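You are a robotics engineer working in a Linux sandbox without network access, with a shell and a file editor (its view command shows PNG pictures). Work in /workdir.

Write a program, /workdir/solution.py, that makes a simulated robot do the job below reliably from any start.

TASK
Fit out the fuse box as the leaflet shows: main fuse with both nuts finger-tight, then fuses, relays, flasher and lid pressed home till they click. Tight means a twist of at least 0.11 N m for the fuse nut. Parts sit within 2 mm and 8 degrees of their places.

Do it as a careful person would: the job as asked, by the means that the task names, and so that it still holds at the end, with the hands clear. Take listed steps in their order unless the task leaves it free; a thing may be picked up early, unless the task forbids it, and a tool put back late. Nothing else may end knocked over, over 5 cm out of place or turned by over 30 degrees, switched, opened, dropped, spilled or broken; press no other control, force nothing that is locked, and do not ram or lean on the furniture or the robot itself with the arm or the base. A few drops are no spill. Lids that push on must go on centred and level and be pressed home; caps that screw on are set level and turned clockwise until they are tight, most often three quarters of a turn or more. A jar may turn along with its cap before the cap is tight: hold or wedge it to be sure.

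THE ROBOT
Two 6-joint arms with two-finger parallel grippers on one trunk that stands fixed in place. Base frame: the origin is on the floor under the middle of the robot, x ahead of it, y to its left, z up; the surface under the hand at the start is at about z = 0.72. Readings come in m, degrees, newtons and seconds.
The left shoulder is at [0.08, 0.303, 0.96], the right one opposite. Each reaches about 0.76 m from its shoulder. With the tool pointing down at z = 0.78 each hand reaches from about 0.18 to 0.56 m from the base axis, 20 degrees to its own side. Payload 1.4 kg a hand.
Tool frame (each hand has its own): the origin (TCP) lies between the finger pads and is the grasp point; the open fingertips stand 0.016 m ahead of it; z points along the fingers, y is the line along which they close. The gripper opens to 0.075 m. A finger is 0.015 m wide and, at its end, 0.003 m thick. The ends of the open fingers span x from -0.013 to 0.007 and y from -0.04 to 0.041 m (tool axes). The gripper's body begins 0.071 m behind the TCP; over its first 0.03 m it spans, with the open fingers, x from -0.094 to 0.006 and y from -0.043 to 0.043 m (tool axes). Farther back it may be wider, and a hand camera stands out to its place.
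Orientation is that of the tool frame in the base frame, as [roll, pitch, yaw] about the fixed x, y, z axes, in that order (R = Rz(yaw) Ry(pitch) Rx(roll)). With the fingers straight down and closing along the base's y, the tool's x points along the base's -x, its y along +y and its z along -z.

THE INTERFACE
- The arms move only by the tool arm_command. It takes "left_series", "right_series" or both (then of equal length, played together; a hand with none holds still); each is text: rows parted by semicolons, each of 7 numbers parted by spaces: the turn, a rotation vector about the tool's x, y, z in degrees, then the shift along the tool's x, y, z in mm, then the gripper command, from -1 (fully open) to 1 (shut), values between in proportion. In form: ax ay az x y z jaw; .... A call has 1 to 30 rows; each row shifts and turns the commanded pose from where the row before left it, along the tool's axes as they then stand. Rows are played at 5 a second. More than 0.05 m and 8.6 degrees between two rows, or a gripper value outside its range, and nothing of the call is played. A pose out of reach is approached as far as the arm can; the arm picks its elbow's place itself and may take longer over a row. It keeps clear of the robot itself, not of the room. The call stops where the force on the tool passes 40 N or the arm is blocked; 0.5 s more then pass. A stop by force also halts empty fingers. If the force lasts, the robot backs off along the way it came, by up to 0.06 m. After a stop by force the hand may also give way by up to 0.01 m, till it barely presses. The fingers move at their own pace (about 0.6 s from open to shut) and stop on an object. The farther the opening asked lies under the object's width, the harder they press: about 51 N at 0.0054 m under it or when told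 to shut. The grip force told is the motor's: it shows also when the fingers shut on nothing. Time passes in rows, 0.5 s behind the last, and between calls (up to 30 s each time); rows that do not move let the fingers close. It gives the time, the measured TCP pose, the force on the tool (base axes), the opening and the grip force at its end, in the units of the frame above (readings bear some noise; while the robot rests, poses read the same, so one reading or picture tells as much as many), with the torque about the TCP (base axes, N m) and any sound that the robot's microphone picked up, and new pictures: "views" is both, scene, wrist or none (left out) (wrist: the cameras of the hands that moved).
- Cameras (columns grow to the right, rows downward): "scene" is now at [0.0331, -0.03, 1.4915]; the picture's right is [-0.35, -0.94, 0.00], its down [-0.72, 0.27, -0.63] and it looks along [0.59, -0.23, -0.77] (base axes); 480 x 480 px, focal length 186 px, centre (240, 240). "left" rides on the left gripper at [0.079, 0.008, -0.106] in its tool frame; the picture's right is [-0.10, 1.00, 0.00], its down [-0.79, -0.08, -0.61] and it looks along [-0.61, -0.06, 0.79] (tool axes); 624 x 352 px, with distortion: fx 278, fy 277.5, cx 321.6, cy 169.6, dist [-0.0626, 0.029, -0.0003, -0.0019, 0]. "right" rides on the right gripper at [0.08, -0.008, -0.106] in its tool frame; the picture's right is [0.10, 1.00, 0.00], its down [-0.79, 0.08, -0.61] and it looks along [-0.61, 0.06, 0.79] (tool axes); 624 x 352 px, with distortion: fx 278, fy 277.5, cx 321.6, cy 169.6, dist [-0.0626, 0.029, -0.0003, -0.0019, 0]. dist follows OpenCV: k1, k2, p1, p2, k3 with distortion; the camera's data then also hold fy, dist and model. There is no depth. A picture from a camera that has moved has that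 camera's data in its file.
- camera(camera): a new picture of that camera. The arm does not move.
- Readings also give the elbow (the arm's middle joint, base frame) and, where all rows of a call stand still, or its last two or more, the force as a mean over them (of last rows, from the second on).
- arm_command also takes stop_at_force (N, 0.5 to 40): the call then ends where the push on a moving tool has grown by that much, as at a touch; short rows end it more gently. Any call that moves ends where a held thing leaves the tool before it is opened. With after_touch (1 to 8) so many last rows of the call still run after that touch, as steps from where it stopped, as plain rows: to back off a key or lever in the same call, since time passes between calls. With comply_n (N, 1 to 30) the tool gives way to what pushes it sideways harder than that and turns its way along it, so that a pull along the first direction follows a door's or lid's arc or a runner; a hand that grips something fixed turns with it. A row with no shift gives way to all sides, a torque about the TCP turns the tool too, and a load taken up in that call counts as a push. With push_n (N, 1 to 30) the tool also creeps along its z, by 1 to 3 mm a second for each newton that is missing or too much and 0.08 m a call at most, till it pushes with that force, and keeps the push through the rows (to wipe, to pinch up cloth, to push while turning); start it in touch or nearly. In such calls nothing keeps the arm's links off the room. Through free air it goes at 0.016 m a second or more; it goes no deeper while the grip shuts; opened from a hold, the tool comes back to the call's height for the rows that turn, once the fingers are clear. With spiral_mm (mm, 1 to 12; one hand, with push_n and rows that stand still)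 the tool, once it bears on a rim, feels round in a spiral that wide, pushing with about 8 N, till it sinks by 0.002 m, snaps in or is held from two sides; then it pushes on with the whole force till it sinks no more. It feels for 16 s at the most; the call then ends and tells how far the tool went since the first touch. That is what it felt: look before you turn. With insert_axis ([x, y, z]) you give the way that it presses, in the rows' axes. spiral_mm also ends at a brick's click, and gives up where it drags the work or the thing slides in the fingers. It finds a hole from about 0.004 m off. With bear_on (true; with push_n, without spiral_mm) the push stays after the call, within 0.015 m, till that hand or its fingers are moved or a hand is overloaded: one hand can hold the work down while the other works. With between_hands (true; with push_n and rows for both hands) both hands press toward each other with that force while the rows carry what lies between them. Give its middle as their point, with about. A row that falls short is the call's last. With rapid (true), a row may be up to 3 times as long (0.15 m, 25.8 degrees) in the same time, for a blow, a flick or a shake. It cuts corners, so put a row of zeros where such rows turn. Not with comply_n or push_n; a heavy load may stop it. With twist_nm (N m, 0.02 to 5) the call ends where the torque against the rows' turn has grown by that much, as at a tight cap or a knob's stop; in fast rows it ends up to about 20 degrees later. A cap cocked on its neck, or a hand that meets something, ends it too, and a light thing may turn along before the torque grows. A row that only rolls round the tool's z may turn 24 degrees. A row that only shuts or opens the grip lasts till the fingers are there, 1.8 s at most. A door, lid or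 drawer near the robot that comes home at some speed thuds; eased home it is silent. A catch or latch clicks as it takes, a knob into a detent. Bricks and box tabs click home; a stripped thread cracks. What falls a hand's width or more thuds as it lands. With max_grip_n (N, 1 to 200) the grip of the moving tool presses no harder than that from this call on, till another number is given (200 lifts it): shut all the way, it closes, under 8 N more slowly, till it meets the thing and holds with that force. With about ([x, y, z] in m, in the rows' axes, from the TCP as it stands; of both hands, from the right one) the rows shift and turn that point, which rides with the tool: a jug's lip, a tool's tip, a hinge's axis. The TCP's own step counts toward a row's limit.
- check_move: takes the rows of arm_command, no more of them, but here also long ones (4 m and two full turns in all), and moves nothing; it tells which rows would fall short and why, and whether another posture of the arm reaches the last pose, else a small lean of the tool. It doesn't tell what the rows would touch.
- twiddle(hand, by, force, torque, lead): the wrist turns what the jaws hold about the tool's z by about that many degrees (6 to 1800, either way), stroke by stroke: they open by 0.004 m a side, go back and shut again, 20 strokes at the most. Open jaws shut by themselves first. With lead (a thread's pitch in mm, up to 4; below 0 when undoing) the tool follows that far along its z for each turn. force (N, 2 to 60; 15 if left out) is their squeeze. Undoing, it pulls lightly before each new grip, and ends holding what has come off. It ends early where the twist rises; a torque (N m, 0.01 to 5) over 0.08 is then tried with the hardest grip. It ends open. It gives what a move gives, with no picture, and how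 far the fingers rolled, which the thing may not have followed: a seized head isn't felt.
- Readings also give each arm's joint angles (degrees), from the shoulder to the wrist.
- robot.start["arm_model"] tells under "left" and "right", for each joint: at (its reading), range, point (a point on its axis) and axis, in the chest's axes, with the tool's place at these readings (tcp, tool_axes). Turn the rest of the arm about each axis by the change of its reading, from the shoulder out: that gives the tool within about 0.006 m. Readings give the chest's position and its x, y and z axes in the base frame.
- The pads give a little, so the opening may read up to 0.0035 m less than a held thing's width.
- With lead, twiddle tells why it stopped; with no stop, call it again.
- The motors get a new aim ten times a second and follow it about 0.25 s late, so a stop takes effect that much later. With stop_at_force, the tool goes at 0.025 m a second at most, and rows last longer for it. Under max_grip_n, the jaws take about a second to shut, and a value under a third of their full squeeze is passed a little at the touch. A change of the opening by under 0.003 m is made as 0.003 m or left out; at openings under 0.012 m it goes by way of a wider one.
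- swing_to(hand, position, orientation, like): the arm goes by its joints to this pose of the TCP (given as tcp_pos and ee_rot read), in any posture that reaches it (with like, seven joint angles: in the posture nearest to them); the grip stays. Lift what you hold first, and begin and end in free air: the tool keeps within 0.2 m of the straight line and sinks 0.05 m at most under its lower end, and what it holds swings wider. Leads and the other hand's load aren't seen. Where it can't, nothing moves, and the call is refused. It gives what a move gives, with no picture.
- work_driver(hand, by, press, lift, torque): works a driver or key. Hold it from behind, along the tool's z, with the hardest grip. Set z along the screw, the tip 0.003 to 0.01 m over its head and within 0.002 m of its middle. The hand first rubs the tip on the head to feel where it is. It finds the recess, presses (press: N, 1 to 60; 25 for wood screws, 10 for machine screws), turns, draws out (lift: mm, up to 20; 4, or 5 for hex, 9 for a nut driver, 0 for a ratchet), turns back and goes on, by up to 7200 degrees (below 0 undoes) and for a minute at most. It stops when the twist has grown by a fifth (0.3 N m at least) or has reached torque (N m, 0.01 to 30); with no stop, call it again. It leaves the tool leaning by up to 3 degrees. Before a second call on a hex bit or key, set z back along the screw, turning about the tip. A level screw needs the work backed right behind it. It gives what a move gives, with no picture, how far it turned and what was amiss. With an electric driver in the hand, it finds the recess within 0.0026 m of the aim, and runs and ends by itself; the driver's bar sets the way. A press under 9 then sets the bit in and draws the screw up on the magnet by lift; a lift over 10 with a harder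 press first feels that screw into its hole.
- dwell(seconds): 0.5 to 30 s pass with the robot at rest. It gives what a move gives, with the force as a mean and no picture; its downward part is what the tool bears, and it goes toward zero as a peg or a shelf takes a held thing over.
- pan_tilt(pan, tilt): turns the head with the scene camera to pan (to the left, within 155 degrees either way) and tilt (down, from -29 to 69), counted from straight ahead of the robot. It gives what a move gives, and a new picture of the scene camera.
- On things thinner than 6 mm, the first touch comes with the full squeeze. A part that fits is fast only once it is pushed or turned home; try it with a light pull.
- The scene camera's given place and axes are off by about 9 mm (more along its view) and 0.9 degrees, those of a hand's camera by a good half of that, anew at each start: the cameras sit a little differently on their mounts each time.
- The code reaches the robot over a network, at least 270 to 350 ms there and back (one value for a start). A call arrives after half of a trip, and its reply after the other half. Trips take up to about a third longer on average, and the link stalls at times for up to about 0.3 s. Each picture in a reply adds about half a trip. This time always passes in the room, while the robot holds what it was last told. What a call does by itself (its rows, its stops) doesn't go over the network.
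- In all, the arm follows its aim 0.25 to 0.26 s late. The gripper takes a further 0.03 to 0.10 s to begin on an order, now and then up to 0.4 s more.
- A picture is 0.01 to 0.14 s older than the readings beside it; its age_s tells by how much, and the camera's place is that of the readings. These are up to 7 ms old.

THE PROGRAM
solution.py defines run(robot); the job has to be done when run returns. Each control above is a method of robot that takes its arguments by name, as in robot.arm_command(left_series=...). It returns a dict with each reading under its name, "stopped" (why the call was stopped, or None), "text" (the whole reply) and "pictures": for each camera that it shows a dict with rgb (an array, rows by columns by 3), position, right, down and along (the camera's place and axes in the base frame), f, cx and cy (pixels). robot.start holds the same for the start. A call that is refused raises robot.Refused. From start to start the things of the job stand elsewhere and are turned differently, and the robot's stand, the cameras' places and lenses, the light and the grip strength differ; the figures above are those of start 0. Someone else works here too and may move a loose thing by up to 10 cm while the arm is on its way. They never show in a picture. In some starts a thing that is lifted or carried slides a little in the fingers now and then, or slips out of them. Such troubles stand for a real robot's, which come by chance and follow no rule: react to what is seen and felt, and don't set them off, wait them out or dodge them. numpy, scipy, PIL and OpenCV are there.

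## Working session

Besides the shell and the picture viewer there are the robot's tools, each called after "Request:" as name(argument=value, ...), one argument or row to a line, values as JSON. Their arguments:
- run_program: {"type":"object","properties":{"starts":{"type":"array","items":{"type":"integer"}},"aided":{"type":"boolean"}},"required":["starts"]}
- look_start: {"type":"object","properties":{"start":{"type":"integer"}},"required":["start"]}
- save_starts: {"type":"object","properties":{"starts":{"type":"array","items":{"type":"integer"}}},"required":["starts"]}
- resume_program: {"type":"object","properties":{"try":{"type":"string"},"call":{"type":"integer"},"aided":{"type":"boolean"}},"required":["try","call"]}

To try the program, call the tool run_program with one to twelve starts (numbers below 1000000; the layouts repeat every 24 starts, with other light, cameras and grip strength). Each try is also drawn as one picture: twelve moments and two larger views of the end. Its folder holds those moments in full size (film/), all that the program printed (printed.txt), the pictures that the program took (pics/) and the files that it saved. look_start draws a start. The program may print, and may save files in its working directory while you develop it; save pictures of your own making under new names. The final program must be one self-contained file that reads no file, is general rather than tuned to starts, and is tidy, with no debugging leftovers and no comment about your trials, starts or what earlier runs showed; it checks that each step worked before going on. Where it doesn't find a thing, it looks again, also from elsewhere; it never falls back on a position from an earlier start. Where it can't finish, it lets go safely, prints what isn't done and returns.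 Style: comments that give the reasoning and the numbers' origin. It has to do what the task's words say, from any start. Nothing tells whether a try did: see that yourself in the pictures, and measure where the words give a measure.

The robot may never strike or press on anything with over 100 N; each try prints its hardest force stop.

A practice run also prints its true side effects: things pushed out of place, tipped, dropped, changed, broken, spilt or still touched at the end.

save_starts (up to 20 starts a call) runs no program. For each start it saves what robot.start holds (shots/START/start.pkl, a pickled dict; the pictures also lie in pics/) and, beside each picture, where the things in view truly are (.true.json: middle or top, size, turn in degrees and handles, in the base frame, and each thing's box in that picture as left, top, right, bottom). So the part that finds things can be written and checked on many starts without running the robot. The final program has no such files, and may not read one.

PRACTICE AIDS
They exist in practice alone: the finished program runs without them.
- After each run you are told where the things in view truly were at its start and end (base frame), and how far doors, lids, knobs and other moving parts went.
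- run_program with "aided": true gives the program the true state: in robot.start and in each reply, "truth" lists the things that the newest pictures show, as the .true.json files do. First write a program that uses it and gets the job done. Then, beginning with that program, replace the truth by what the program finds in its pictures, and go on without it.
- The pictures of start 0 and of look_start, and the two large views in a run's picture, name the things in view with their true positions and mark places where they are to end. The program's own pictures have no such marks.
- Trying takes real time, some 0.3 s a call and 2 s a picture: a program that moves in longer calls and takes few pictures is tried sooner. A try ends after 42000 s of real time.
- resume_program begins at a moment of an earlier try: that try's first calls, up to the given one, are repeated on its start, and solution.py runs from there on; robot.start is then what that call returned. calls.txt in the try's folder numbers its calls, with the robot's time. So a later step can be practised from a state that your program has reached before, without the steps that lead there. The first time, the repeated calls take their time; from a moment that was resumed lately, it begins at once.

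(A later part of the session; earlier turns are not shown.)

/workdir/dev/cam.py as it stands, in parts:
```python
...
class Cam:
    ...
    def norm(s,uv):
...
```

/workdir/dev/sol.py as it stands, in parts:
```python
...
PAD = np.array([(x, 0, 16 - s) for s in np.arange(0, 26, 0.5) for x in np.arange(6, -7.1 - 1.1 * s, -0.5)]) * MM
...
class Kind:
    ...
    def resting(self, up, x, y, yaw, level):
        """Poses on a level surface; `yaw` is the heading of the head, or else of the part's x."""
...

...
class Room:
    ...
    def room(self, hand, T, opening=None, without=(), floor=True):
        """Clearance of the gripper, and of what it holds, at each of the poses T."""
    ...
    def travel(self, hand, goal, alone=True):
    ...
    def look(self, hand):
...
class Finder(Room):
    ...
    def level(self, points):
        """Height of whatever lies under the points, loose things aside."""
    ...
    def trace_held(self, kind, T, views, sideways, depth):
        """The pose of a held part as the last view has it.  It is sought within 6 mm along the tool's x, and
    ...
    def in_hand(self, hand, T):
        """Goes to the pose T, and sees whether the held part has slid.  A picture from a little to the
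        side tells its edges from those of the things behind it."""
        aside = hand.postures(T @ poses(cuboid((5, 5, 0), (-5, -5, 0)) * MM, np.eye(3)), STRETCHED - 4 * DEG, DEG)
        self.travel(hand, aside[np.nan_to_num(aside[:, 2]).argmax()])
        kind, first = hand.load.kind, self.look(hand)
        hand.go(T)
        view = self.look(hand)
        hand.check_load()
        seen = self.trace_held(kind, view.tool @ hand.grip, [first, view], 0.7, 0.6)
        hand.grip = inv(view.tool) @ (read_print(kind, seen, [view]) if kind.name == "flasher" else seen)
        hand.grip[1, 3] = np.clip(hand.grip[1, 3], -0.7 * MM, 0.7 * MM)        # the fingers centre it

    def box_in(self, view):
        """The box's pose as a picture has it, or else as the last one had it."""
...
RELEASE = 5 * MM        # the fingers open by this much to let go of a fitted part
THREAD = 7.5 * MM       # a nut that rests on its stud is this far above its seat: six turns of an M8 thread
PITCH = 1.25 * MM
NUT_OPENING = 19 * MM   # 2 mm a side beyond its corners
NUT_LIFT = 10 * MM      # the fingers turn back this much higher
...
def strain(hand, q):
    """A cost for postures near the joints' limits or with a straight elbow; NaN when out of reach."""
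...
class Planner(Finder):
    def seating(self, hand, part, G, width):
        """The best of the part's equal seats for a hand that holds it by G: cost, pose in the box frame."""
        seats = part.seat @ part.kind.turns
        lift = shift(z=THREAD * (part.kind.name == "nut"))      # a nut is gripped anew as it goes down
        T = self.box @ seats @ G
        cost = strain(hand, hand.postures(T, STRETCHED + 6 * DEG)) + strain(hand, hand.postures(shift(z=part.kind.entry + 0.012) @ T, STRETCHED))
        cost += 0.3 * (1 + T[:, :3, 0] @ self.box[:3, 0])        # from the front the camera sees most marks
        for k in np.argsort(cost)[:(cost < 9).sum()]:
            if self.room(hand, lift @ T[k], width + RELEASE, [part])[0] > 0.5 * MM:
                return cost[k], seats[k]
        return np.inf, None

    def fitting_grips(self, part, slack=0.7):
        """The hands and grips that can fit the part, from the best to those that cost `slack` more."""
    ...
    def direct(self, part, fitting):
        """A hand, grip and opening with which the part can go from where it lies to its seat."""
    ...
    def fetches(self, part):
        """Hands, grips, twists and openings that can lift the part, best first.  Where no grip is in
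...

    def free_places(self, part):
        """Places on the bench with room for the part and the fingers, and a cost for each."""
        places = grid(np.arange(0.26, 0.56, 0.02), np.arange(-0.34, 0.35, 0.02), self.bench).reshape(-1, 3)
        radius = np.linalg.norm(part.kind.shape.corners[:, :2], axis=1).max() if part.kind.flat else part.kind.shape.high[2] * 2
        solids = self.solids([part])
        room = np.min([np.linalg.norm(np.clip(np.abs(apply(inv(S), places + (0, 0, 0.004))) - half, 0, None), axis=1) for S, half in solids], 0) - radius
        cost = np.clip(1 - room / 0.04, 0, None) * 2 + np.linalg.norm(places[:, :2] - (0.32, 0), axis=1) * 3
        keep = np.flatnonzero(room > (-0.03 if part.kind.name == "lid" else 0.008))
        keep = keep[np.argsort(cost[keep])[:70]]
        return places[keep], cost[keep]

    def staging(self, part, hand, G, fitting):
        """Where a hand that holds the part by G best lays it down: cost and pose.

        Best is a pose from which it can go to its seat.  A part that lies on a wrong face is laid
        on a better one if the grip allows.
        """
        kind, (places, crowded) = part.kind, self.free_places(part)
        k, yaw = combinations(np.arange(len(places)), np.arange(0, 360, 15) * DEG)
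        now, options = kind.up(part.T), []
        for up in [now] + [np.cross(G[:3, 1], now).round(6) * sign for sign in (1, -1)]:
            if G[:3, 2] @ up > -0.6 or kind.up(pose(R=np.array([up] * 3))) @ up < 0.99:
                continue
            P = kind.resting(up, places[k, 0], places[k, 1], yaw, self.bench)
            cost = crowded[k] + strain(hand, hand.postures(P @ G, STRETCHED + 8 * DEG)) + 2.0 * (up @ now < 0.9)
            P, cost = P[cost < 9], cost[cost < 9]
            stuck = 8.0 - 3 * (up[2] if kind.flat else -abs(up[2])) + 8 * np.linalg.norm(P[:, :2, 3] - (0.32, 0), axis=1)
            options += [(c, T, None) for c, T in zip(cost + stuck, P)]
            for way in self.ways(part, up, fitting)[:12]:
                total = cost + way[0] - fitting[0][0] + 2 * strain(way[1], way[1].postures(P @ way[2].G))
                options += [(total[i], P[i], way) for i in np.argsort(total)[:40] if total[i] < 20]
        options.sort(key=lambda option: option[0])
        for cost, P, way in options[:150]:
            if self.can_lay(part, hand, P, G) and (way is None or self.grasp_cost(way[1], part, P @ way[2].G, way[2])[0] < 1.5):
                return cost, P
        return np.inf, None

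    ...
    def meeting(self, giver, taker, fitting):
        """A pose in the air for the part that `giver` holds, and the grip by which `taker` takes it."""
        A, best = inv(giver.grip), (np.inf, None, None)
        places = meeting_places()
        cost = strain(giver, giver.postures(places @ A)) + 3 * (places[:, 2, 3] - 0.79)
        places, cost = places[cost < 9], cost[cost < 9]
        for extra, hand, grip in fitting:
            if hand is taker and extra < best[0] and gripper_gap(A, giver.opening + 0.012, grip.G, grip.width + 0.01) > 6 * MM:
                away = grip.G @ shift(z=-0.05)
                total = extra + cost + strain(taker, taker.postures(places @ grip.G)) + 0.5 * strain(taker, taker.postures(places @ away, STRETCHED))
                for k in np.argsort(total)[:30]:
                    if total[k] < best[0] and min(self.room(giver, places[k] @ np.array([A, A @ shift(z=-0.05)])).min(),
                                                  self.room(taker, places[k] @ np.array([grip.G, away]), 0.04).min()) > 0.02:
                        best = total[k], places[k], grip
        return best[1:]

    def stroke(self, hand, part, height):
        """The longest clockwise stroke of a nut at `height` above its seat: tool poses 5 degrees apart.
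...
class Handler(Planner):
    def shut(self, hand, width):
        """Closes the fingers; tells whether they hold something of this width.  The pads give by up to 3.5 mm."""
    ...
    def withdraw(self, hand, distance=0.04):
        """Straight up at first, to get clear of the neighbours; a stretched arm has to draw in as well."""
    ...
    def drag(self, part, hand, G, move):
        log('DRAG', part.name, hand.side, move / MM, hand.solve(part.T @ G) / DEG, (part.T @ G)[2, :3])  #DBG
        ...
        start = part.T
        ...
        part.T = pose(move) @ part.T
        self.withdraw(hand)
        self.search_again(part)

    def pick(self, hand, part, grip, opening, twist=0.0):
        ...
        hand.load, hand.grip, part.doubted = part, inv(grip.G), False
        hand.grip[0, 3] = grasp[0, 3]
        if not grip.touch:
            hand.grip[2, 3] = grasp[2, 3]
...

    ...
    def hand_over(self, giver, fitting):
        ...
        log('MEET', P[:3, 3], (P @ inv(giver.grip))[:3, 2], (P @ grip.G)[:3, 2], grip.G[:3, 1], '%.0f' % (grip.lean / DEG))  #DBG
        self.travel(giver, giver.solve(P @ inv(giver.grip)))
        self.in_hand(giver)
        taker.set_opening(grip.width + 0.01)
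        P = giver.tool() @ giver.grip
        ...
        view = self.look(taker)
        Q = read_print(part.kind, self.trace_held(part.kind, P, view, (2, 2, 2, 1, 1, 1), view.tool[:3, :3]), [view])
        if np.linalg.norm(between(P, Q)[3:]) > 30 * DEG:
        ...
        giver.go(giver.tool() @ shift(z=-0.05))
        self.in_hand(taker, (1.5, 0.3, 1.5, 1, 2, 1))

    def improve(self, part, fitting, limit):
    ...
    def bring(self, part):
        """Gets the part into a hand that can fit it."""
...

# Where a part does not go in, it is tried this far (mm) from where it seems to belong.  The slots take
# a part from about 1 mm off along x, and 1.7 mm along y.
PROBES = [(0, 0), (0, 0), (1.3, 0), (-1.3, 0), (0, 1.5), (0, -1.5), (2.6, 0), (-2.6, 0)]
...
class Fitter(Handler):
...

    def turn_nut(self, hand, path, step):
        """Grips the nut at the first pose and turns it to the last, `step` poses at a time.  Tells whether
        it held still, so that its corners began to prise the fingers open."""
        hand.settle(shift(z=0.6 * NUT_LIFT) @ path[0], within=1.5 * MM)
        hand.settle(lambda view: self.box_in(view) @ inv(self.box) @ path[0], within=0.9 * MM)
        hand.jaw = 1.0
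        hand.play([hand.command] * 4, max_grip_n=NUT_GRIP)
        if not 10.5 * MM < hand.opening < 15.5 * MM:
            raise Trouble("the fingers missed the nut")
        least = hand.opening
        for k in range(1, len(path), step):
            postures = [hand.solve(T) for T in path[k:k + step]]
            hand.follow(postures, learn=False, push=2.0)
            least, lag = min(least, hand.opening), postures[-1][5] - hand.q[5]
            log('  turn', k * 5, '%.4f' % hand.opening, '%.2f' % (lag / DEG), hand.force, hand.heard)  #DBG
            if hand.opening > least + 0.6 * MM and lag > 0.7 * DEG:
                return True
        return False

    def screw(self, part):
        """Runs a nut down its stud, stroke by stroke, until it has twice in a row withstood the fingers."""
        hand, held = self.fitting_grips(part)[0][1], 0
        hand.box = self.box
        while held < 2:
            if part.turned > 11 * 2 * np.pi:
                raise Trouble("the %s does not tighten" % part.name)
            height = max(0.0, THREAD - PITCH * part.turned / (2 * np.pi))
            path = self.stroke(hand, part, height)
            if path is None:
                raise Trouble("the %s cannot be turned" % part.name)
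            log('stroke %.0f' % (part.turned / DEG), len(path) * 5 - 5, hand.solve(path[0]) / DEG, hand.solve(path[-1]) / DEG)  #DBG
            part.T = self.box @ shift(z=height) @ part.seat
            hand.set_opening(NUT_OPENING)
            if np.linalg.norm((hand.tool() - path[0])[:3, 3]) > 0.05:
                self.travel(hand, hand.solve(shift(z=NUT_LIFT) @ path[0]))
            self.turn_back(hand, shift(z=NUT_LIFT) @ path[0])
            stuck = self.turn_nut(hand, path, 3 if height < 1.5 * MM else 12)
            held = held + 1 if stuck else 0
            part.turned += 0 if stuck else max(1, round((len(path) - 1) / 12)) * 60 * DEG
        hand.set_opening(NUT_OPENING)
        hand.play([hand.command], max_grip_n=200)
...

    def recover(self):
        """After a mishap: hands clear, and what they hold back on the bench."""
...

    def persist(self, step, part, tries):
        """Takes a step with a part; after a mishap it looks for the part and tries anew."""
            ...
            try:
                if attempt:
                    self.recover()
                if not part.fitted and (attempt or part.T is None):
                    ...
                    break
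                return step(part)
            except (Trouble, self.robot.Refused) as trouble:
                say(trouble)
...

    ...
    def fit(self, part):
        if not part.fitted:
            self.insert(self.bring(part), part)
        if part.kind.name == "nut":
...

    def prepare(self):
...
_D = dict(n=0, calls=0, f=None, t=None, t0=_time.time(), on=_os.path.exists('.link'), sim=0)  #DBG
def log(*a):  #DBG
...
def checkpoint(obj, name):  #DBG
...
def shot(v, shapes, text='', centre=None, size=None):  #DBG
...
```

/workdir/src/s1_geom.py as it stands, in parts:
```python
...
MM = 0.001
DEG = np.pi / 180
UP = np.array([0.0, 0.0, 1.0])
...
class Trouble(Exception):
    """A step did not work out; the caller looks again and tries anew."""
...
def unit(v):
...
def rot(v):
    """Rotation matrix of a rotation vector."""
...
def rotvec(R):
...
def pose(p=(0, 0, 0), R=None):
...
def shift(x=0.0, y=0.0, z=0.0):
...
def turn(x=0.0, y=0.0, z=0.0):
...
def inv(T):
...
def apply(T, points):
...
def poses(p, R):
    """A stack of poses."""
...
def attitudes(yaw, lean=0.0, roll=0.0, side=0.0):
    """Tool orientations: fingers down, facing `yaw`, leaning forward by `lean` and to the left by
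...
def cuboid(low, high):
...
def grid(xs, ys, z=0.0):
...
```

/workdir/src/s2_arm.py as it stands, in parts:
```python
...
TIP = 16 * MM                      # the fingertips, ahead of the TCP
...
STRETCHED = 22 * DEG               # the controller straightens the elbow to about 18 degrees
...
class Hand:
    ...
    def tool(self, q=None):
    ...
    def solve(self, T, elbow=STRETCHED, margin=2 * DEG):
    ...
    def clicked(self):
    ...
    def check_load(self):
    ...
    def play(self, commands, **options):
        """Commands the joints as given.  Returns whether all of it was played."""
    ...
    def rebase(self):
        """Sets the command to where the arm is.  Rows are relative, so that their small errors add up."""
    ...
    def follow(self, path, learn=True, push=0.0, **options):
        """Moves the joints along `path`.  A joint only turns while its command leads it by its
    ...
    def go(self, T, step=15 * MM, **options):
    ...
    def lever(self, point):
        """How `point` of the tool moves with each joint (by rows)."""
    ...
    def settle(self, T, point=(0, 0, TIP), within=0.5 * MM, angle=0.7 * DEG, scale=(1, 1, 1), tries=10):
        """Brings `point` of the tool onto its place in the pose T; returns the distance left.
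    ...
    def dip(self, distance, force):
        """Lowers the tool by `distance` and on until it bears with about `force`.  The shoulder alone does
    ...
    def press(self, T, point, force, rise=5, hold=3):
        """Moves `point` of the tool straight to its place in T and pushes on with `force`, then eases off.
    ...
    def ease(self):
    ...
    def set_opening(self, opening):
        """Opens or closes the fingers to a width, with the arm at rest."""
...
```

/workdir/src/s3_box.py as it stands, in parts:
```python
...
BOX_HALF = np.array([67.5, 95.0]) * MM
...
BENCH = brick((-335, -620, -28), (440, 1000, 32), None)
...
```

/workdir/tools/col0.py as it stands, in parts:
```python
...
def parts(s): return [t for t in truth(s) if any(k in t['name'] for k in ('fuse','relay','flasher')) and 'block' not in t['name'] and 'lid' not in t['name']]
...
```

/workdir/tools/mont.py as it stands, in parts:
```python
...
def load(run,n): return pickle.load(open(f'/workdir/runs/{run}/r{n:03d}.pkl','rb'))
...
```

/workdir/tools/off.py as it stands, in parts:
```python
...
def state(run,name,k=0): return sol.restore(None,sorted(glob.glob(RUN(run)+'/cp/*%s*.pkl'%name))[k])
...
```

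```bash
cd /workdir && tools/ed <<'E'
sub('s6','''        aside = hand.postures(T @ poses(cuboid((5, 5, 0), (-5, -5, 0)) * MM, np.eye(3)), STRETCHED - 4 * DEG, DEG)
        self.travel(hand, aside[np.nan_to_num(aside[:, 2]).argmax()])
''','''        aside = T @ poses(cuboid((5, 5, 0), (-5, -5, 0)) * MM, np.eye(3))
        self.travel(hand, hand.solve(aside[np.nan_to_num(hand.postures(aside, STRETCHED)[:, 2]).argmax()]))
''')
sub('s7','shift(z=part.kind.entry + 0.012) @ T','shift(z=part.kind.hover) @ T',
'''        keep = np.flatnonzero(room > (-0.03 if part.kind.name == "lid" else 0.008))
''','''        keep = np.flatnonzero((room > (-0.03 if part.kind.name == "lid" else 0.008)) & (self.from_edge(places) > 0.6 * radius + 0.03))
''',
'''    def free_places(self, part):''','''    def from_edge(self, points):
        """How far the points are behind the bench's front edge."""
        return apply(inv(self.box), points)[..., 0] - BENCH.corners[:, 0].min()

    def free_places(self, part):''',
'''        for up in [now] + [np.cross(G[:3, 1], now).round(6) * sign for sign in (1, -1)]:
            if G[:3, 2] @ up > -0.6 or kind.up(pose(R=np.array([up] * 3))) @ up < 0.99:
                continue
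            P = kind.resting(up, places[k, 0], places[k, 1], yaw, self.bench)
''','''        for up in np.unique([kind.up(turn(y=(180 + lean) * DEG) @ inv(G)) for lean in (-8, 8)], axis=0):
            P = kind.resting(up, places[k, 0], places[k, 1], yaw, self.bench)
            P[:, 2, 3] += max(0.0, self.bench - apply(P[0] @ G, PAD)[:, 2].min())        # the fingertips may touch first
''',
'''        for cost, P, way in options[:150]:
''','''        for cost, P, way in options[:150] + [option for option in options[150:] if option[2] is None][::5]:
''',
'''        cost = strain(giver, giver.postures(places @ A)) + 3 * (places[:, 2, 3] - 0.79)
''','''        places = places[self.from_edge(places[:, :3, 3]) > 0.07]
        cost = strain(giver, giver.postures(places @ A)) + 3 * (places[:, 2, 3] - 0.79)
''')
sub('s8','''        hand.grip[0, 3] = grasp[0, 3]
''','''        hand.grip[:3, :3] = rot(rotvec(grasp[:3, :3] @ hand.grip[:3, :3].T) * Y) @ hand.grip[:3, :3]        # the pads square the rest
        hand.grip[0, 3] = grasp[0, 3]
''',
'''        self.withdraw(hand)
        self.in_hand(hand)
''','''        self.withdraw(hand)
        hand.check_load()
''',
'''        self.travel(giver, giver.solve(P @ inv(giver.grip)))
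        self.in_hand(giver)
''','''        self.in_hand(giver, P @ inv(giver.grip))
''',
'''self.trace_held(part.kind, P, view, (2, 2, 2, 1, 1, 1), view.tool[:3, :3])''','''self.trace_held(part.kind, P, [view], 4, 1)''',
'''        self.in_hand(taker, (1.5, 0.3, 1.5, 1, 2, 1))
''','''        taker.check_load()
''')
cut('s9','# Where a part does not go in','    def turn_nut(','''PROBES = 12
FORCES = (5.0, 12.0, 20.0, 27.0, 32.0)        # push fits go home at 5 to 25 N; the arm stops at 40
NUT_GRIP = 30.0        # with this squeeze the fingers slip over a nut's corners at 0.2 N m or more
LID_TILT = 3.5 * DEG   # one corner can be half way down while the others are still clear of the box


def say(trouble):
    import traceback; return log('TROUBLE', trouble, '' if isinstance(trouble, Trouble) else traceback.format_exc())  #DBG
    print("Trouble: %s." % trouble)


def next_probe(missed):
    """The likeliest place of a slot, given the places where the part did not go in.  The aim is good
    to about 1.3 mm, and a slot takes a part from about 1 mm off."""
    cells = grid(*[np.arange(-5, 5.1, 0.25) * MM] * 2)
    belief = (1 + ((cells / MM / (3.0, 2.0, 1.0)) ** 2).sum(-1)) ** -3        # the fingers centre it along y
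    for place in missed:
        belief *= 1 - 0.9 * np.exp(-(((cells - place)[..., :2] / MM) ** 4).sum(-1))
    return cells.reshape(-1, 3)[cv2.blur(belief, (7, 7)).argmax()]


class Fitter(Handler):
    def offset(self, hand, seat):
        """How far the held part's foot is from its place, by the box's marks."""
        view, foot = self.look(hand), hand.load.kind.foot
        hand.check_load()
        P = inv(self.box_in(view)) @ view.tool @ hand.grip
        log('at', (apply(P, foot) - apply(seat, foot)) / MM, rotvec(P[:3, :3] @ seat[:3, :3].T) / DEG, hand.force, hand.heard); shot(view, [(hand.load.kind.shape, view.tool @ hand.grip)], 'at')  #DBG
        return apply(P, foot) - apply(seat, foot)

    def set_down(self, hand, seat, aim, margin):
        """Steers the held part by the box's marks to `margin` above the box, `aim` off its seat, and
        lowers it until it touches.  Returns where it has got to."""
        kind = hand.load.kind
        foot = apply(hand.grip, kind.foot)
        way, above = hand.lever(foot)[1], pose(aim + kind.entry * UP) @ seat @ inv(hand.grip)
        hand.go(shift(z=margin + 2 * MM) @ hand.box @ above, learn=False)
        hand.rebase()
        hand.settle(lambda view: pose(way / way[2] * margin) @ self.box_in(view) @ above, foot, margin / 4, scale=(1, 1, 0.5))
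        hand.dip(1.3 * margin, 2.0)
        return self.offset(hand, seat)

    def gauge(self, hand, height):
        """The held part stands on the box, and so should be at its height of entry.  One camera cannot tell
        how far along its line of sight the part is, so that is where the error lies.  Returns the correction."""
        ray = hand.grip[:3, 3] - hand.eye[:3, 3]
        ray *= np.clip(hand.load.kind.entry - height, -5 * MM, 5 * MM) / (hand.tool()[2, :3] @ ray)
        hand.grip[:3, 3] += ray
        log('gauge %.1f' % ((hand.load.kind.entry - height) / MM), hand.grip[:3, 3] / MM)  #DBG
        return (inv(hand.box) @ hand.tool())[:3, :3] @ ray

    def push_in(self, hand, seat, height):
        """Presses the held part down for as long as it gives way.  Returns whether it went home, and its height."""
        kind = hand.load.kind
        loose, rest = kind.name in ("main", "nut"), THREAD * (kind.name == "nut")
        for force in (3.0, 3.0, 5.0, 5.0, 8.0) if loose else FORCES:
            if force > (3 if loose else 12) and height > kind.entry - 1.2 * MM:        # it has not found its slot
                break
            hand.press(shift(z=-np.clip(height - rest, 0, 3 * MM)) @ hand.tool(), apply(hand.grip, kind.foot), -force * UP)
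            log('pressed', force, hand.force)  #DBG
            hand.ease()
            height = self.offset(hand, seat)[2]
            if height < rest + 1.5 * MM if loose else hand.clicked():
                return True, height
        return loose and height < rest + 0.35 * (kind.entry - rest), height

    def insert(self, hand, seat):
        """Feels for the held part's slot and presses it home, or sets it on its studs."""
        part, kind = hand.load, hand.load.kind
        if not kind.flat:        # a handover leaves some 2 mm of doubt: set it down beside its slot first
            self.gauge(hand, self.set_down(hand, seat, -3.7 * MM * Y, 4.5 * MM)[2])
        missed, drift = [], np.zeros(3)
        for probe in range(1, PROBES + 1):
            aim = next_probe(missed) - drift
            landed = self.set_down(hand, seat, aim, 2 * MM)
            home, height = self.push_in(hand, seat, landed[2])
            if home:
                return hand.set_opening(hand.opening + RELEASE)
            if height < 0.3 * kind.entry:
                raise Trouble("the %s did not click" % part.name)
            drift += ((landed - aim) * (1, 1, 0) - drift) / (probe + 1)
            correction = self.gauge(hand, height)
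            missed = [place + correction for place in missed + [landed]]
            if probe % 4 == 0:
                before = hand.grip[:3, 3].copy()
                self.hover(hand, seat)
                missed *= bool(np.linalg.norm(hand.grip[:3, 3] - before) < 1.5 * MM)
        raise Trouble("the %s did not go in" % part.name)

    def cover(self, hand, seat):
        """The lid fits closely round the box's raised top.  So it is hooked over one corner, drawn against
        that, and laid level.  Let go, it drops in, and the fingertips press it home beside its handle."""
        for corner in np.array([(-1, 1, 0), (-1, -1, 0), (1, 1, 0), (1, -1, 0)] * 2):
            pivot = pose(np.r_[BOX_HALF, 0] * corner)
            tilted = pivot @ turn(*unit(np.cross(UP, corner)) * LID_TILT) @ inv(pivot) @ seat
            steps = [pose((out * corner + up * UP) * MM) @ P @ inv(hand.grip)
                     for out, up, P in ((4, 12, tilted), (4, 3, tilted), (-4, 3, tilted), (-4, 2, seat))]
            hand.go(hand.box @ steps[0])
            hand.settle(lambda view: self.box_in(view) @ steps[0], apply(inv(steps[0]), pivot[:3, 3]), 1 * MM)
            for T in steps[1:]:
                hand.go(hand.box @ T, 3 * MM, learn=False)
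                self.offset(hand, seat)  #DBG
            hand.dip(2 * MM, 2.0)
            self.offset(hand, seat)  #DBG
            hand.check_load()
            width = hand.opening
            hand.set_opening(width + 2 * RELEASE)
            T = hand.tool()
            for force in FORCES:
                hand.press(shift(z=-3 * MM * (force < 10)) @ hand.tool(), (0, 0, TIP), -force * UP)
                log('pressed', force, hand.force, (hand.tool() - T)[:3, 3] / MM, hand.heard)  #DBG
                hand.ease()
                if hand.clicked():
                    return
            hand.go(shift(z=2 * MM) @ T, learn=False)
            hand.settle(T, within=1 * MM)
            if not self.shut(hand, width + 1 * MM):
                break
            self.hover(hand, seat)
        raise Trouble("the lid did not click")

    def hover(self, hand, seat):
        T = shift(z=hand.load.kind.hover) @ self.box @ seat @ inv(hand.grip)
        if np.linalg.norm((T - hand.tool())[:2, 3]) < 0.01:
            hand.go(T, learn=False)
        self.in_hand(hand, T)

    def place(self, hand):
        """Takes the held part to its seat and fits it."""
        part, kind = hand.load, hand.load.kind
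        seat = self.seating(hand, part, inv(hand.grip), hand.opening)[1]
        if seat is None:
            raise Trouble("the %s is badly held" % part.name)
        self.hover(hand, seat)
        hand.box, hand.heard = self.box, ""
        checkpoint(self, 'above ' + part.name)  #DBG
        (self.cover if kind.name == "lid" else self.insert)(hand, seat)
        hand.load, part.T, part.fitted = None, self.box @ shift(z=THREAD * (kind.name == "nut")) @ seat, True
        self.withdraw(hand, 0.03)
        shot(hand.view(), [(kind.shape, part.T)], 'done')  #DBG

''')
cut('s9','    def turn_nut(','    def recover(','''    def turn_nut(self, hand, path, step):
        """Grips the nut at the first pose and turns it to the last, `step` poses at a time.  Returns the
        poses passed, and whether it held still, so that its corners began to prise the fingers open."""
        hand.settle(shift(z=0.6 * NUT_LIFT) @ path[0], within=1.5 * MM)
        hand.settle(lambda view: self.box_in(view) @ inv(self.box) @ path[0], within=0.9 * MM)
        hand.jaw = 1.0
        hand.play([hand.command] * 4, max_grip_n=NUT_GRIP)
        if not 10.5 * MM < hand.opening < 15.5 * MM:
            raise Trouble("the fingers missed the nut")
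        least = hand.opening
        for k in range(1, len(path), step):
            postures = [hand.solve(T) for T in path[k:k + step]]
            hand.follow(postures, learn=False, push=2.0)
            least, lag = min(least, hand.opening), postures[-1][5] - hand.q[5]
            log('  turn', k * 5, '%.4f' % hand.opening, '%.2f' % (lag / DEG), hand.force, hand.heard)  #DBG
            if hand.opening > least + 0.6 * MM and lag > 0.7 * DEG:
                return path[:k + step], True
        return path, False

    def screw(self, part):
        """Runs a nut down its stud, stroke by stroke, until it has twice in a row withstood the fingers."""
        hand, held = self.fitting_grips(part)[0][1], 0
        hand.box = self.box
        hand.set_opening(NUT_OPENING)
        while held < 2:
            if part.turned > 11 * 2 * np.pi:
                raise Trouble("the %s does not tighten" % part.name)
            height = max(0.0, THREAD - PITCH * part.turned / (2 * np.pi))
            part.T = self.box @ shift(z=height) @ part.seat
            path = self.stroke(hand, part, height)
            if path is None:
                raise Trouble("the %s cannot be turned" % part.name)
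            log('stroke %.0f' % (part.turned / DEG), len(path) * 5 - 5, hand.solve(path[0]) / DEG, hand.solve(path[-1]) / DEG)  #DBG
            self.travel(hand, hand.solve(shift(z=NUT_LIFT) @ path[0]))
            path, stuck = self.turn_nut(hand, path, 3 if height < 1.5 * MM else 12)
            held = held + 1 if stuck else 0
            part.turned += 0 if stuck else max(1, round((len(path) - 1) / 12)) * 60 * DEG
            hand.set_opening(NUT_OPENING)
            hand.follow([hand.solve(shift(z=NUT_LIFT) @ T) for T in [path[-1], *path[:0:-3], path[0]]])
        hand.play([hand.command], max_grip_n=200)
        part.T = self.box @ part.seat
        self.withdraw(hand, 0.02)

''')
sub('s9','self.insert(self.bring(part), part)','self.place(self.bring(part))',
'''                if attempt:
                    self.recover()''','''                if attempt or any(hand.load for hand in self.hands):
                    self.recover()''',
'''                return step(part)
            except (Trouble, self.robot.Refused) as trouble:''','''                return step(part)
            except (Trouble, self.robot.Refused, ValueError, IndexError) as trouble:''')
E
cat > dev/e12.py <<'E'

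def run(robot):
    s = int(_os.getcwd().split('start')[-1]); r = Fitter(robot); _D['limit'] = 30 * 60
    try:
        r.prepare()
        for k in {18: [17, 9, 13], 11: [17, 5, 16], 23: [17, 12, 11], 16: [0, 1, 2], 3: [0, 1, 2], 12: [0, 1, 2], 19: [17, 16, 8], 10: [17, 14, 6]}[s % 24]:
            r.persist(r.fit, r.parts[k], 3)
            if k == 17: break
    except _Stop: print('time')
E
sed -i 's/{18: .*}\[s/{18: [9, 13, 17], 11: [5, 16, 17], 23: [12, 11, 17], 16: [0, 1, 2], 3: [0, 1, 2], 12: [0, 1, 2], 19: [16, 8, 17], 10: [14, 6, 17]}[s/' dev/e12.py
tools/build dev/e12.py; python3 -c "import solution"; grep -n "def state" -A8 tools/off.py; ls runs | tail -12; du -sh runs; df -h . | tail -1
```

```text
6:def state(run,name,k=0): return sol.restore(None,sorted(glob.glob(RUN(run)+'/cp/*%s*.pkl'%name))[k])
7-def views(r,run,ns):
8-    V=[]
9-    for n in ns:
10-        v=load_view(RUN(run),n)
11-        if v.side=='scene': continue
12-        v.hand=r.hands[v.side=='right'];V.append(v)
13-    return V
14-def survey_of(run):
031_start4
032_start0
033_start10
033_start11
033_start12
033_start16
033_start18
033_start19
033_start23
033_start3
034_start16
035_start19
2.2G	runs
/dev/vda        252G  3.7G   78G   5% /
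```

```bash
cd /workdir && cat > /tmp/t1.py <<'E'
import sys;sys.path.insert(0,'tools')
from off import *
import time
for run in ['033_start18','033_start11']:
    r=state(run,'found')
    for h in r.hands:
        side=np.sign(h.shoulder[1]); T=pose((0.25, side * 0.36, r.bench + 0.23), attitudes(-side * 15 * DEG)); print(h.solve(T)/DEG, r.room(h,T))
    for k in (0,4,8,9,17):
        p=r.parts[k]
        if p.T is None: continue
        t=time.time(); f=r.fitting_grips(p); d=r.direct(p,f); fe=r.fetches(p)
        s=r.staging(p,fe[0][1],fe[0][2].G,f) if fe else None
        print(p.name,len(f),d is not None,len(fe),s and (s[0],s[1] is not None and s[1][:3,3]),'%.1f'%(time.time()-t))
m=[]
for k in range(12): m.append(sol.next_probe(m))
print(np.array(m)[:,:2].T/MM)
E
python3 /tmp/t1.py
```

```text
[-11.93  -8.94 119.15  67.67  89.19 -29.27] [0.05]
[-10.38  -4.4  115.84  71.18  92.97 -26.08] [0.05]
main fuse 10 True 9 (np.float64(0.4545584412271567), array([ 0.26, -0.06,  0.73])) 1.8
40 A cartridge 8 False 1 (np.float64(0.21633307652783895), array([ 0.26, -0.04,  0.73])) 0.5
flasher 6 True 42 (np.float64(0.21633307652783879), array([ 0.28, -0.06,  0.73])) 1.3
10 A fuse of slot 1 8 False 7 (np.float64(0.16970562748477086), array([ 0.28, -0.04,  0.72])) 0.4
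lid 10 True 21 (inf, False) 0.5
[-13.06  -8.18 118.94  68.02  87.18 -27.51] [0.05]
[-11.17  -3.99 115.73  71.59  91.21 -24.47] [0.05]
main fuse 14 True 24 (np.float64(0.1341640786499867), array([ 0.3 , -0.04,  0.73])) 0.8
40 A cartridge 12 True 35 (np.float64(0.12000000000001232), array([ 0.32, -0.04,  0.73])) 0.8
flasher 6 True 46 (np.float64(0.11999999999999922), array([ 0.32, -0.04,  0.73])) 0.5
10 A fuse of slot 1 8 False 2 (np.float64(0.1341640786499868), array([ 0.34, -0.04,  0.72])) 5.1
lid 10 True 32 (np.float64(1.4764813206053489), array([0.32, 0.34, 0.77])) 0.4
[[ 0.   -1.5   1.5   0.    0.    1.75 -1.75 -1.75  1.75 -3.    3.    0.  ]
 [ 0.    0.    0.   -1.25  1.25  1.25 -1.25  1.25 -1.25  0.    0.   -0.5 ]]
```

```bash
cd /workdir && tools/ed dev/e12.py <<'E'
sub('s9','''        least = hand.opening
''','''        least, clockwise = hand.opening, np.sign(hand.solve(path[-1])[5] - hand.q[5])
''','postures[-1][5] - hand.q[5]\n','(postures[-1][5] - hand.q[5]) * clockwise\n')
E
```

```text
(no output)
```

Request:
run_program(
  starts=[18,11,23,16,3,12,19,10],
)

```text
start 18: the program ran to its end; ended at 1492 s after 686 calls; force stops 0; side effects: none; picture: runs/036_start18/film.png
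truly, at the start (base frame, m): main fuse middle [0.247, 0.086, 0.726], turned 18.0 degrees; ten amp fuse middle [0.69, 0.167, 0.722], turned 16.0 degrees; fifteen amp fuse middle [0.655, 0.092, 0.722], turned 23.0 degrees; twenty amp fuse middle [0.729, 0.094, 0.722], turned -153.0 degrees; ten amp fuse middle [0.72, -0.011, 0.722], turned -135.0 degrees; thirty amp fuse middle [0.505, 0.116, 0.727], turned -50.0 degrees; fifteen amp fuse middle [0.507, 0.097, 0.722], turned 60.0 degrees; five amp fuse middle [0.339, -0.009, 0.722], turned 12.0 degrees; twenty amp fuse middle [0.364, -0.083, 0.722], turned -170.0 degrees; horn relay middle [0.613, 0.202, 0.734], turned -125.0 degrees; fan relay middle [0.277, 0.04, 0.734], turned -108.0 degrees; pump relay middle [0.509, 0.248, 0.734], turned 11.0 degrees; flasher unit middle [0.353, 0.078, 0.734], turned -55.0 degrees; cartridge fuse middle [0.441, -0.114, 0.726], turned -134.0 degrees; cartridge fuse middle [0.692, 0.018, 0.726], turned 86.0 degrees; fuse nut middle [0.373, 0.038, 0.725], turned 146.0 degrees
truly, at the end (base frame, m): main fuse middle [0.247, 0.086, 0.726], turned 18.0 degrees; ten amp fuse middle [0.331, 0.236, 0.751], turned -60.0 degrees; fifteen amp fuse middle [0.655, 0.092, 0.722], turned 23.0 degrees; twenty amp fuse middle [0.729, 0.094, 0.722], turned -153.0 degrees; thirty amp fuse middle [0.371, 0.167, 0.751], turned -60.0 degrees; fifteen amp fuse middle [0.48, 0.091, 0.722], turned 59.0 degrees; five amp fuse middle [0.339, -0.009, 0.722], turned 12.0 degrees; twenty amp fuse middle [0.364, -0.083, 0.722], turned -170.0 degrees; horn relay middle [0.613, 0.202, 0.734], turned -125.0 degrees; fan relay middle [0.277, 0.04, 0.734], turned -108.0 degrees; pump relay middle [0.509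, 0.248, 0.734], turned 11.0 degrees; flasher unit middle [0.353, 0.078, 0.734], turned -55.0 degrees; cartridge fuse middle [0.441, -0.114, 0.726], turned -134.0 degrees; cartridge fuse middle [0.692, 0.018, 0.726], turned 86.0 degrees; fuse nut middle [0.373, 0.038, 0.725], turned 146.0 degrees; fuse box lid middle [0.404, 0.198, 0.772], turned -60.0 degrees

start 11: the program ran to its end; ended at 1164 s after 583 calls; force stops 0; side effects: none; picture: runs/036_start11/film.png
truly, at the start (base frame, m): main fuse middle [0.376, 0.184, 0.726], turned -157.0 degrees; ten amp fuse middle [0.458, 0.093, 0.722], turned 142.0 degrees; fifteen amp fuse middle [0.439, 0.027, 0.722], turned 178.0 degrees; ten amp fuse middle [0.427, 0.125, 0.722], turned 43.0 degrees; thirty amp fuse middle [0.718, 0.154, 0.722], turned -165.0 degrees; fifteen amp fuse middle [0.654, -0.008, 0.722], turned 143.0 degrees; five amp fuse middle [0.333, 0.04, 0.722], turned 114.0 degrees; twenty amp fuse middle [0.41, 0.038, 0.722], turned -163.0 degrees; horn relay middle [0.565, -0.04, 0.737], turned -83.0 degrees; fan relay middle [0.53, 0.22, 0.737], turned 97.0 degrees; pump relay middle [0.633, -0.349, 0.734], turned -17.0 degrees; flasher unit middle [0.358, -0.16, 0.734], turned 94.0 degrees; cartridge fuse middle [0.5, -0.332, 0.726], turned 111.0 degrees; cartridge fuse middle [0.437, -0.024, 0.726], turned -107.0 degrees; fuse nut middle [0.548, 0.31, 0.725], turned 115.0 degrees; fuse nut middle [0.393, 0.059, 0.725], turned -14.0 degrees
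truly, at the end (base frame, m): main fuse middle [0.376, 0.184, 0.726], turned -157.0 degrees; ten amp fuse middle [0.458, 0.093, 0.722], turned 142.0 degrees; fifteen amp fuse middle [0.439, 0.027, 0.722], turned 178.0 degrees; twenty amp fuse middle [0.763, -0.17, 0.722], turned -26.0 degrees; ten amp fuse middle [0.427, 0.125, 0.722], turned 43.0 degrees; thirty amp fuse middle [0.718, 0.154, 0.722], turned -165.0 degrees; fifteen amp fuse middle [0.654, -0.008, 0.722], turned 143.0 degrees; five amp fuse middle [0.333, 0.04, 0.722], turned 114.0 degrees; twenty amp fuse middle [0.41, 0.038, 0.722], turned -163.0 degrees; horn relay middle [0.576, 0.167, 0.755], turned -83.0 degrees; fan relay middle [0.53, 0.22, 0.737], turned 97.0 degrees; pump relay middle [0.633, -0.349, 0.734], turned -17.0 degrees; flasher unit middle [0.358, -0.16, 0.734], turned 94.0 degrees; cartridge fuse middle [0.437, -0.024, 0.726], turned -107.0 degrees; fuse nut middle [0.548, 0.31, 0.725], turned 115.0 degrees; fuse nut middle [0.393, 0.059, 0.725], turned -14.0 degrees

start 23: the program ran to its end; ended at 1313 s after 669 calls; force stops 1, the hardest at 40 N; side effects: none; picture: runs/036_start23/film.png
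truly, at the start (base frame, m): main fuse middle [0.301, 0.059, 0.726], turned -132.0 degrees; ten amp fuse middle [0.478, -0.374, 0.739], turned 13.0 degrees; fifteen amp fuse middle [0.396, -0.464, 0.722], turned 49.0 degrees; twenty amp fuse middle [0.677, -0.311, 0.722], turned 1.0 degrees; ten amp fuse middle [0.669, -0.123, 0.722], turned -98.0 degrees; thirty amp fuse middle [0.368, -0.101, 0.722], turned -70.0 degrees; fifteen amp fuse middle [0.276, -0.352, 0.722], turned -159.0 degrees; five amp fuse middle [0.46, -0.199, 0.722], turned 135.0 degrees; twenty amp fuse middle [0.534, -0.159, 0.729], turned -144.0 degrees; horn relay middle [0.29, -0.131, 0.734], turned -68.0 degrees; fan relay middle [0.585, -0.166, 0.734], turned -179.0 degrees; pump relay middle [0.595, -0.054, 0.734], turned 87.0 degrees; flasher unit middle [0.356, -0.293, 0.734], turned -135.0 degrees; cartridge fuse middle [0.421, -0.359, 0.726], turned 124.0 degrees; cartridge fuse middle [0.716, -0.182, 0.726], turned -158.0 degrees; fuse nut middle [0.554, 0.089, 0.725], turned -52.0 degrees
truly, at the end (base frame, m): ten amp fuse middle [0.319, -0.005, 0.74], turned 107.0 degrees; fifteen amp fuse middle [0.396, -0.464, 0.722], turned 49.0 degrees; twenty amp fuse middle [0.677, -0.311, 0.722], turned -179.0 degrees; ten amp fuse middle [0.303, 0.008, 0.738], turned 139.0 degrees; thirty amp fuse middle [0.368, -0.101, 0.722], turned -70.0 degrees; fifteen amp fuse middle [0.276, -0.352, 0.722], turned -159.0 degrees; horn relay middle [0.258, -0.145, 0.734], turned 21.0 degrees; fan relay middle [0.671, -0.164, 0.734], turned 119.0 degrees; flasher unit middle [0.356, -0.293, 0.734], turned -135.0 degrees; cartridge fuse middle [0.421, -0.359, 0.726], turned 124.0 degrees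; cartridge fuse middle [0.773, -0.227, 0.726], turned -159.0 degrees; fuse nut middle [0.554, 0.089, 0.725], turned -52.0 degrees; fuse nut middle [0.298, 0.256, 0.725], turned -174.0 degrees; fuse box lid middle [0.474, -0.059, 0.772], turned -77.0 degrees; fuse block middle [0.249, 0.056, 0.728], turned 17.0 degrees; fuse box leaflet middle [0.768, 0.103, 0.853], turned -75.0 degrees

start 16: the program ran to its end; ended at 1652 s after 700 calls; force stops 0; side effects: none; picture: runs/036_start16/film.png
truly, at the start (base frame, m): main fuse middle [0.53, 0.153, 0.726], turned -71.0 degrees; ten amp fuse middle [0.379, -0.106, 0.722], turned 24.0 degrees; fifteen amp fuse middle [0.238, -0.396, 0.722], turned 1.0 degrees; twenty amp fuse middle [0.376, -0.152, 0.722], turned 73.0 degrees; ten amp fuse middle [0.621, -0.393, 0.722], turned -115.0 degrees; thirty amp fuse middle [0.494, -0.071, 0.726], turned 63.0 degrees; fifteen amp fuse middle [0.707, -0.488, 0.722], turned -125.0 degrees; five amp fuse middle [0.6, -0.34, 0.722], turned -142.0 degrees; twenty amp fuse middle [0.351, -0.266, 0.722], turned 45.0 degrees; horn relay middle [0.643, -0.495, 0.734], turned 9.0 degrees; fan relay middle [0.619, -0.556, 0.734], turned -134.0 degrees; pump relay middle [0.255, -0.273, 0.734], turned 126.0 degrees; flasher unit middle [0.458, -0.645, 0.734], turned -120.0 degrees; cartridge fuse middle [0.298, -0.541, 0.726], turned -82.0 degrees; cartridge fuse middle [0.204, -0.358, 0.726], turned 138.0 degrees; fuse nut middle [0.346, -0.191, 0.725], turned 33.0 degrees
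truly, at the end (base frame, m): main fuse middle [0.493, -0.243, 0.757], turned 75.0 degrees; ten amp fuse middle [0.379, -0.106, 0.722], turned 24.0 degrees; fifteen amp fuse middle [0.238, -0.396, 0.722], turned 1.0 degrees; twenty amp fuse middle [0.376, -0.152, 0.722], turned 73.0 degrees; ten amp fuse middle [0.621, -0.393, 0.722], turned -115.0 degrees; fifteen amp fuse middle [0.707, -0.488, 0.722], turned -125.0 degrees; five amp fuse middle [0.6, -0.34, 0.722], turned -142.0 degrees; twenty amp fuse middle [0.351, -0.266, 0.722], turned 45.0 degrees; horn relay middle [0.643, -0.495, 0.734], turned 9.0 degrees; fan relay middle [0.619, -0.556, 0.734], turned -134.0 degrees; pump relay middle [0.255, -0.273, 0.734], turned 126.0 degrees; cartridge fuse middle [0.298, -0.541, 0.726], turned -82.0 degrees; cartridge fuse middle [0.204, -0.358, 0.726], turned 138.0 degrees; fuse nut middle [0.499, -0.218, 0.758], turned -13.0 degrees; fuse nut middle [0.487, -0.267, 0.762], turned 67.0 degrees; fuse box lid middle [0.685, 0.066, 0.749], turned 61.0 degrees
time

start 3: the program ran to its end; ended at 1726 s after 783 calls; force stops 0; side effects: fb nut1 is still touched; picture: runs/036_start3/film.png
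truly, at the start (base frame, m): main fuse middle [0.268, 0.255, 0.726], turned -102.0 degrees; ten amp fuse middle [0.617, -0.233, 0.722], turned -136.0 degrees; fifteen amp fuse middle [0.625, -0.338, 0.722], turned 114.0 degrees; twenty amp fuse middle [0.619, -0.176, 0.722], turned -163.0 degrees; ten amp fuse middle [0.451, -0.165, 0.726], turned 90.0 degrees; thirty amp fuse middle [0.36, -0.146, 0.722], turned -64.0 degrees; fifteen amp fuse middle [0.297, -0.241, 0.722], turned -12.0 degrees; five amp fuse middle [0.623, -0.122, 0.722], turned -152.0 degrees; twenty amp fuse middle [0.281, -0.309, 0.722], turned -39.0 degrees; horn relay middle [0.353, -0.421, 0.734], turned -37.0 degrees; fan relay middle [0.613, 0.019, 0.734], turned 42.0 degrees; pump relay middle [0.609, -0.049, 0.734], turned 36.0 degrees; flasher unit middle [0.304, -0.076, 0.734], turned -170.0 degrees; cartridge fuse middle [0.5, -0.442, 0.726], turned 111.0 degrees; cartridge fuse middle [0.651, -0.425, 0.726], turned -102.0 degrees; fuse nut middle [0.347, 0.01, 0.725], turned -167.0 degrees
truly, at the end (base frame, m): main fuse middle [0.475, -0.094, 0.757], turned -94.0 degrees; twenty amp fuse middle [0.619, -0.176, 0.722], turned -163.0 degrees; ten amp fuse middle [0.451, -0.165, 0.726], turned 90.0 degrees; thirty amp fuse middle [0.36, -0.146, 0.722], turned -64.0 degrees; five amp fuse middle [0.623, -0.122, 0.722], turned -152.0 degrees; fan relay middle [0.613, 0.019, 0.734], turned 42.0 degrees; pump relay middle [0.609, -0.049, 0.734], turned 36.0 degrees; flasher unit middle [0.304, -0.076, 0.734], turned -170.0 degrees; fuse nut middle [0.478, -0.069, 0.758], turned 175.0 degrees; fuse nut middle [0.474, -0.118, 0.785], turned -125.0 degrees; fuse box lid middle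 [0.527, 0.196, 0.749], turned 75.0 degrees; fuse block middle [0.47, -0.306, 0.728], turned -94.0 degrees; fuse box leaflet middle [0.767, -0.078, 0.853], turned -94.0 degrees
time

start 12: the program ran to its end; ended at 1539 s after 783 calls; force stops 0; side effects: none; picture: runs/036_start12/film.png
truly, at the start (base frame, m): main fuse middle [0.539, 0.206, 0.726], turned 22.0 degrees; ten amp fuse middle [0.317, -0.158, 0.722], turned 65.0 degrees; fifteen amp fuse middle [0.675, -0.315, 0.722], turned -158.0 degrees; twenty amp fuse middle [0.48, 0.077, 0.722], turned 140.0 degrees; ten amp fuse middle [0.479, 0.032, 0.722], turned 174.0 degrees; thirty amp fuse middle [0.404, 0.074, 0.722], turned -160.0 degrees; five amp fuse middle [0.344, -0.219, 0.722], turned 79.0 degrees; twenty amp fuse middle [0.392, -0.404, 0.722], turned 65.0 degrees; horn relay middle [0.42, -0.037, 0.734], turned 60.0 degrees; fan relay middle [0.763, -0.31, 0.734], turned -35.0 degrees; pump relay middle [0.736, 0.055, 0.734], turned 80.0 degrees; flasher unit middle [0.34, -0.289, 0.734], turned -89.0 degrees; cartridge fuse middle [0.398, -0.288, 0.726], turned 83.0 degrees; cartridge fuse middle [0.752, -0.226, 0.726], turned -178.0 degrees; fuse nut middle [0.459, -0.073, 0.725], turned -160.0 degrees; fuse nut middle [0.578, 0.315, 0.725], turned -161.0 degrees
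truly, at the end (base frame, m): main fuse middle [0.586, -0.078, 0.757], turned -105.0 degrees; twenty amp fuse middle [0.48, 0.077, 0.722], turned 140.0 degrees; ten amp fuse middle [0.479, 0.032, 0.722], turned 174.0 degrees; thirty amp fuse middle [0.404, 0.074, 0.722], turned -160.0 degrees; horn relay middle [0.42, -0.037, 0.734], turned 60.0 degrees; pump relay middle [0.736, 0.055, 0.734], turned 80.0 degrees; flasher unit middle [0.34, -0.289, 0.734], turned -89.0 degrees; cartridge fuse middle [0.398, -0.288, 0.726], turned 83.0 degrees; fuse nut middle [0.592, -0.053, 0.761], turned 16.0 degrees; fuse nut middle [0.578, 0.315, 0.725], turned -161.0 degrees; fuse box lid middle [0.716, 0.219, 0.749], turned 144.0 degrees; fuse block middle [0.542, -0.285, 0.728], turned -105.0 degrees; fuse box leaflet middle [0.94, -0.077, 0.853], turned -104.0 degrees
time

start 19: the program ran to its end; ended at 1322 s after 660 calls; force stops 0; side effects: none; picture: runs/036_start19/film.png
truly, at the start (base frame, m): main fuse middle [0.439, 0.184, 0.726], turned -123.0 degrees; ten amp fuse middle [0.355, -0.168, 0.722], turned 13.0 degrees; fifteen amp fuse middle [0.645, -0.278, 0.722], turned -122.0 degrees; twenty amp fuse middle [0.47, -0.179, 0.73], turned -10.0 degrees; ten amp fuse middle [0.375, -0.099, 0.722], turned -147.0 degrees; thirty amp fuse middle [0.408, -0.182, 0.722], turned 172.0 degrees; fifteen amp fuse middle [0.427, -0.134, 0.722], turned -130.0 degrees; five amp fuse middle [0.3, -0.295, 0.722], turned 164.0 degrees; twenty amp fuse middle [0.643, -0.188, 0.722], turned 89.0 degrees; horn relay middle [0.652, -0.402, 0.734], turned 152.0 degrees; fan relay middle [0.4, -0.015, 0.734], turned 173.0 degrees; pump relay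 middle [0.374, -0.383, 0.734], turned 45.0 degrees; flasher unit middle [0.272, -0.126, 0.734], turned 119.0 degrees; cartridge fuse middle [0.506, -0.476, 0.726], turned 95.0 degrees; cartridge fuse middle [0.656, -0.137, 0.726], turned 35.0 degrees; fuse nut middle [0.678, -0.001, 0.725], turned -171.0 degrees
truly, at the end (base frame, m): main fuse middle [0.439, 0.184, 0.726], turned -123.0 degrees; fifteen amp fuse middle [0.645, -0.278, 0.722], turned -122.0 degrees; five amp fuse middle [0.306, -0.209, 0.722], turned -13.0 degrees; twenty amp fuse middle [0.643, -0.188, 0.722], turned 89.0 degrees; horn relay middle [0.652, -0.402, 0.734], turned 152.0 degrees; fan relay middle [0.4, -0.015, 0.734], turned 173.0 degrees; flasher unit middle [0.558, -0.151, 0.756], turned 81.0 degrees; cartridge fuse middle [0.656, -0.137, 0.726], turned 35.0 degrees; fuse nut middle [0.678, -0.001, 0.725], turned -171.0 degrees; fuse nut middle [0.662, -0.08, 0.725], turned -40.0 degrees; fuse box lid middle [0.528, -0.075, 0.772], turned 80.0 degrees; fuse block middle [0.492, -0.328, 0.728], turned -100.0 degrees; fuse box leaflet middle [0.814, -0.034, 0.853], turned -98.0 degrees

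start 10: the program ran to its end; ended at 1715 s after 806 calls; force stops 1, the hardest at 40 N; side effects: none; picture: runs/036_start10/film.png
truly, at the start (base frame, m): main fuse middle [0.422, 0.164, 0.726], turned 2.0 degrees; ten amp fuse middle [0.281, -0.294, 0.722], turned -150.0 degrees; fifteen amp fuse middle [0.376, 0.018, 0.722], turned -173.0 degrees; twenty amp fuse middle [0.379, -0.297, 0.722], turned 146.0 degrees; ten amp fuse middle [0.646, -0.134, 0.722], turned -70.0 degrees; thirty amp fuse middle [0.494, -0.154, 0.722], turned 67.0 degrees; fifteen amp fuse middle [0.526, -0.134, 0.73], turned 159.0 degrees; five amp fuse middle [0.403, -0.111, 0.722], turned 71.0 degrees; twenty amp fuse middle [0.292, -0.023, 0.722], turned -80.0 degrees; horn relay middle [0.695, -0.232, 0.734], turned -118.0 degrees; fan relay middle [0.57, -0.453, 0.734], turned -119.0 degrees; pump relay middle [0.353, -0.169, 0.734], turned 3.0 degrees; flasher unit middle [0.322, -0.213, 0.734], turned 148.0 degrees; cartridge fuse middle [0.611, -0.026, 0.726], turned 17.0 degrees; fuse nut middle [0.585, 0.208, 0.725], turned 173.0 degrees; fuse nut middle [0.608, 0.024, 0.725], turned 49.0 degrees
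truly, at the end (base frame, m): main fuse middle [0.422, 0.164, 0.726], turned 2.0 degrees; ten amp fuse middle [0.281, -0.294, 0.722], turned -150.0 degrees; fifteen amp fuse middle [0.451, -0.045, 0.751], turned 84.0 degrees; twenty amp fuse middle [0.379, -0.297, 0.722], turned 146.0 degrees; five amp fuse middle [0.403, -0.111, 0.722], turned 71.0 degrees; twenty amp fuse middle [0.292, -0.023, 0.722], turned -80.0 degrees; horn relay middle [0.695, -0.232, 0.734], turned -118.0 degrees; fan relay middle [0.541, 0.0, 0.756], turned -96.0 degrees; pump relay middle [0.353, -0.169, 0.734], turned 3.0 degrees; flasher unit middle [0.322, -0.213, 0.734], turned 148.0 degrees; cartridge fuse middle [0.253, -0.359, 0.726], turned 123.0 degrees; fuse nut middle [0.585, 0.208, 0.725], turned 173.0 degrees; fuse box lid middle [0.485, -0.018, 0.774], turned -95.0 degrees; long lead boot middle [0.62, 0.579, 0.728], turned -6.0 degrees; long lead boot middle [0.577, 0.583, 0.728], turned -6.0 degrees; long lead boot middle [0.533, 0.587, 0.728], turned -6.0 degrees
time
```

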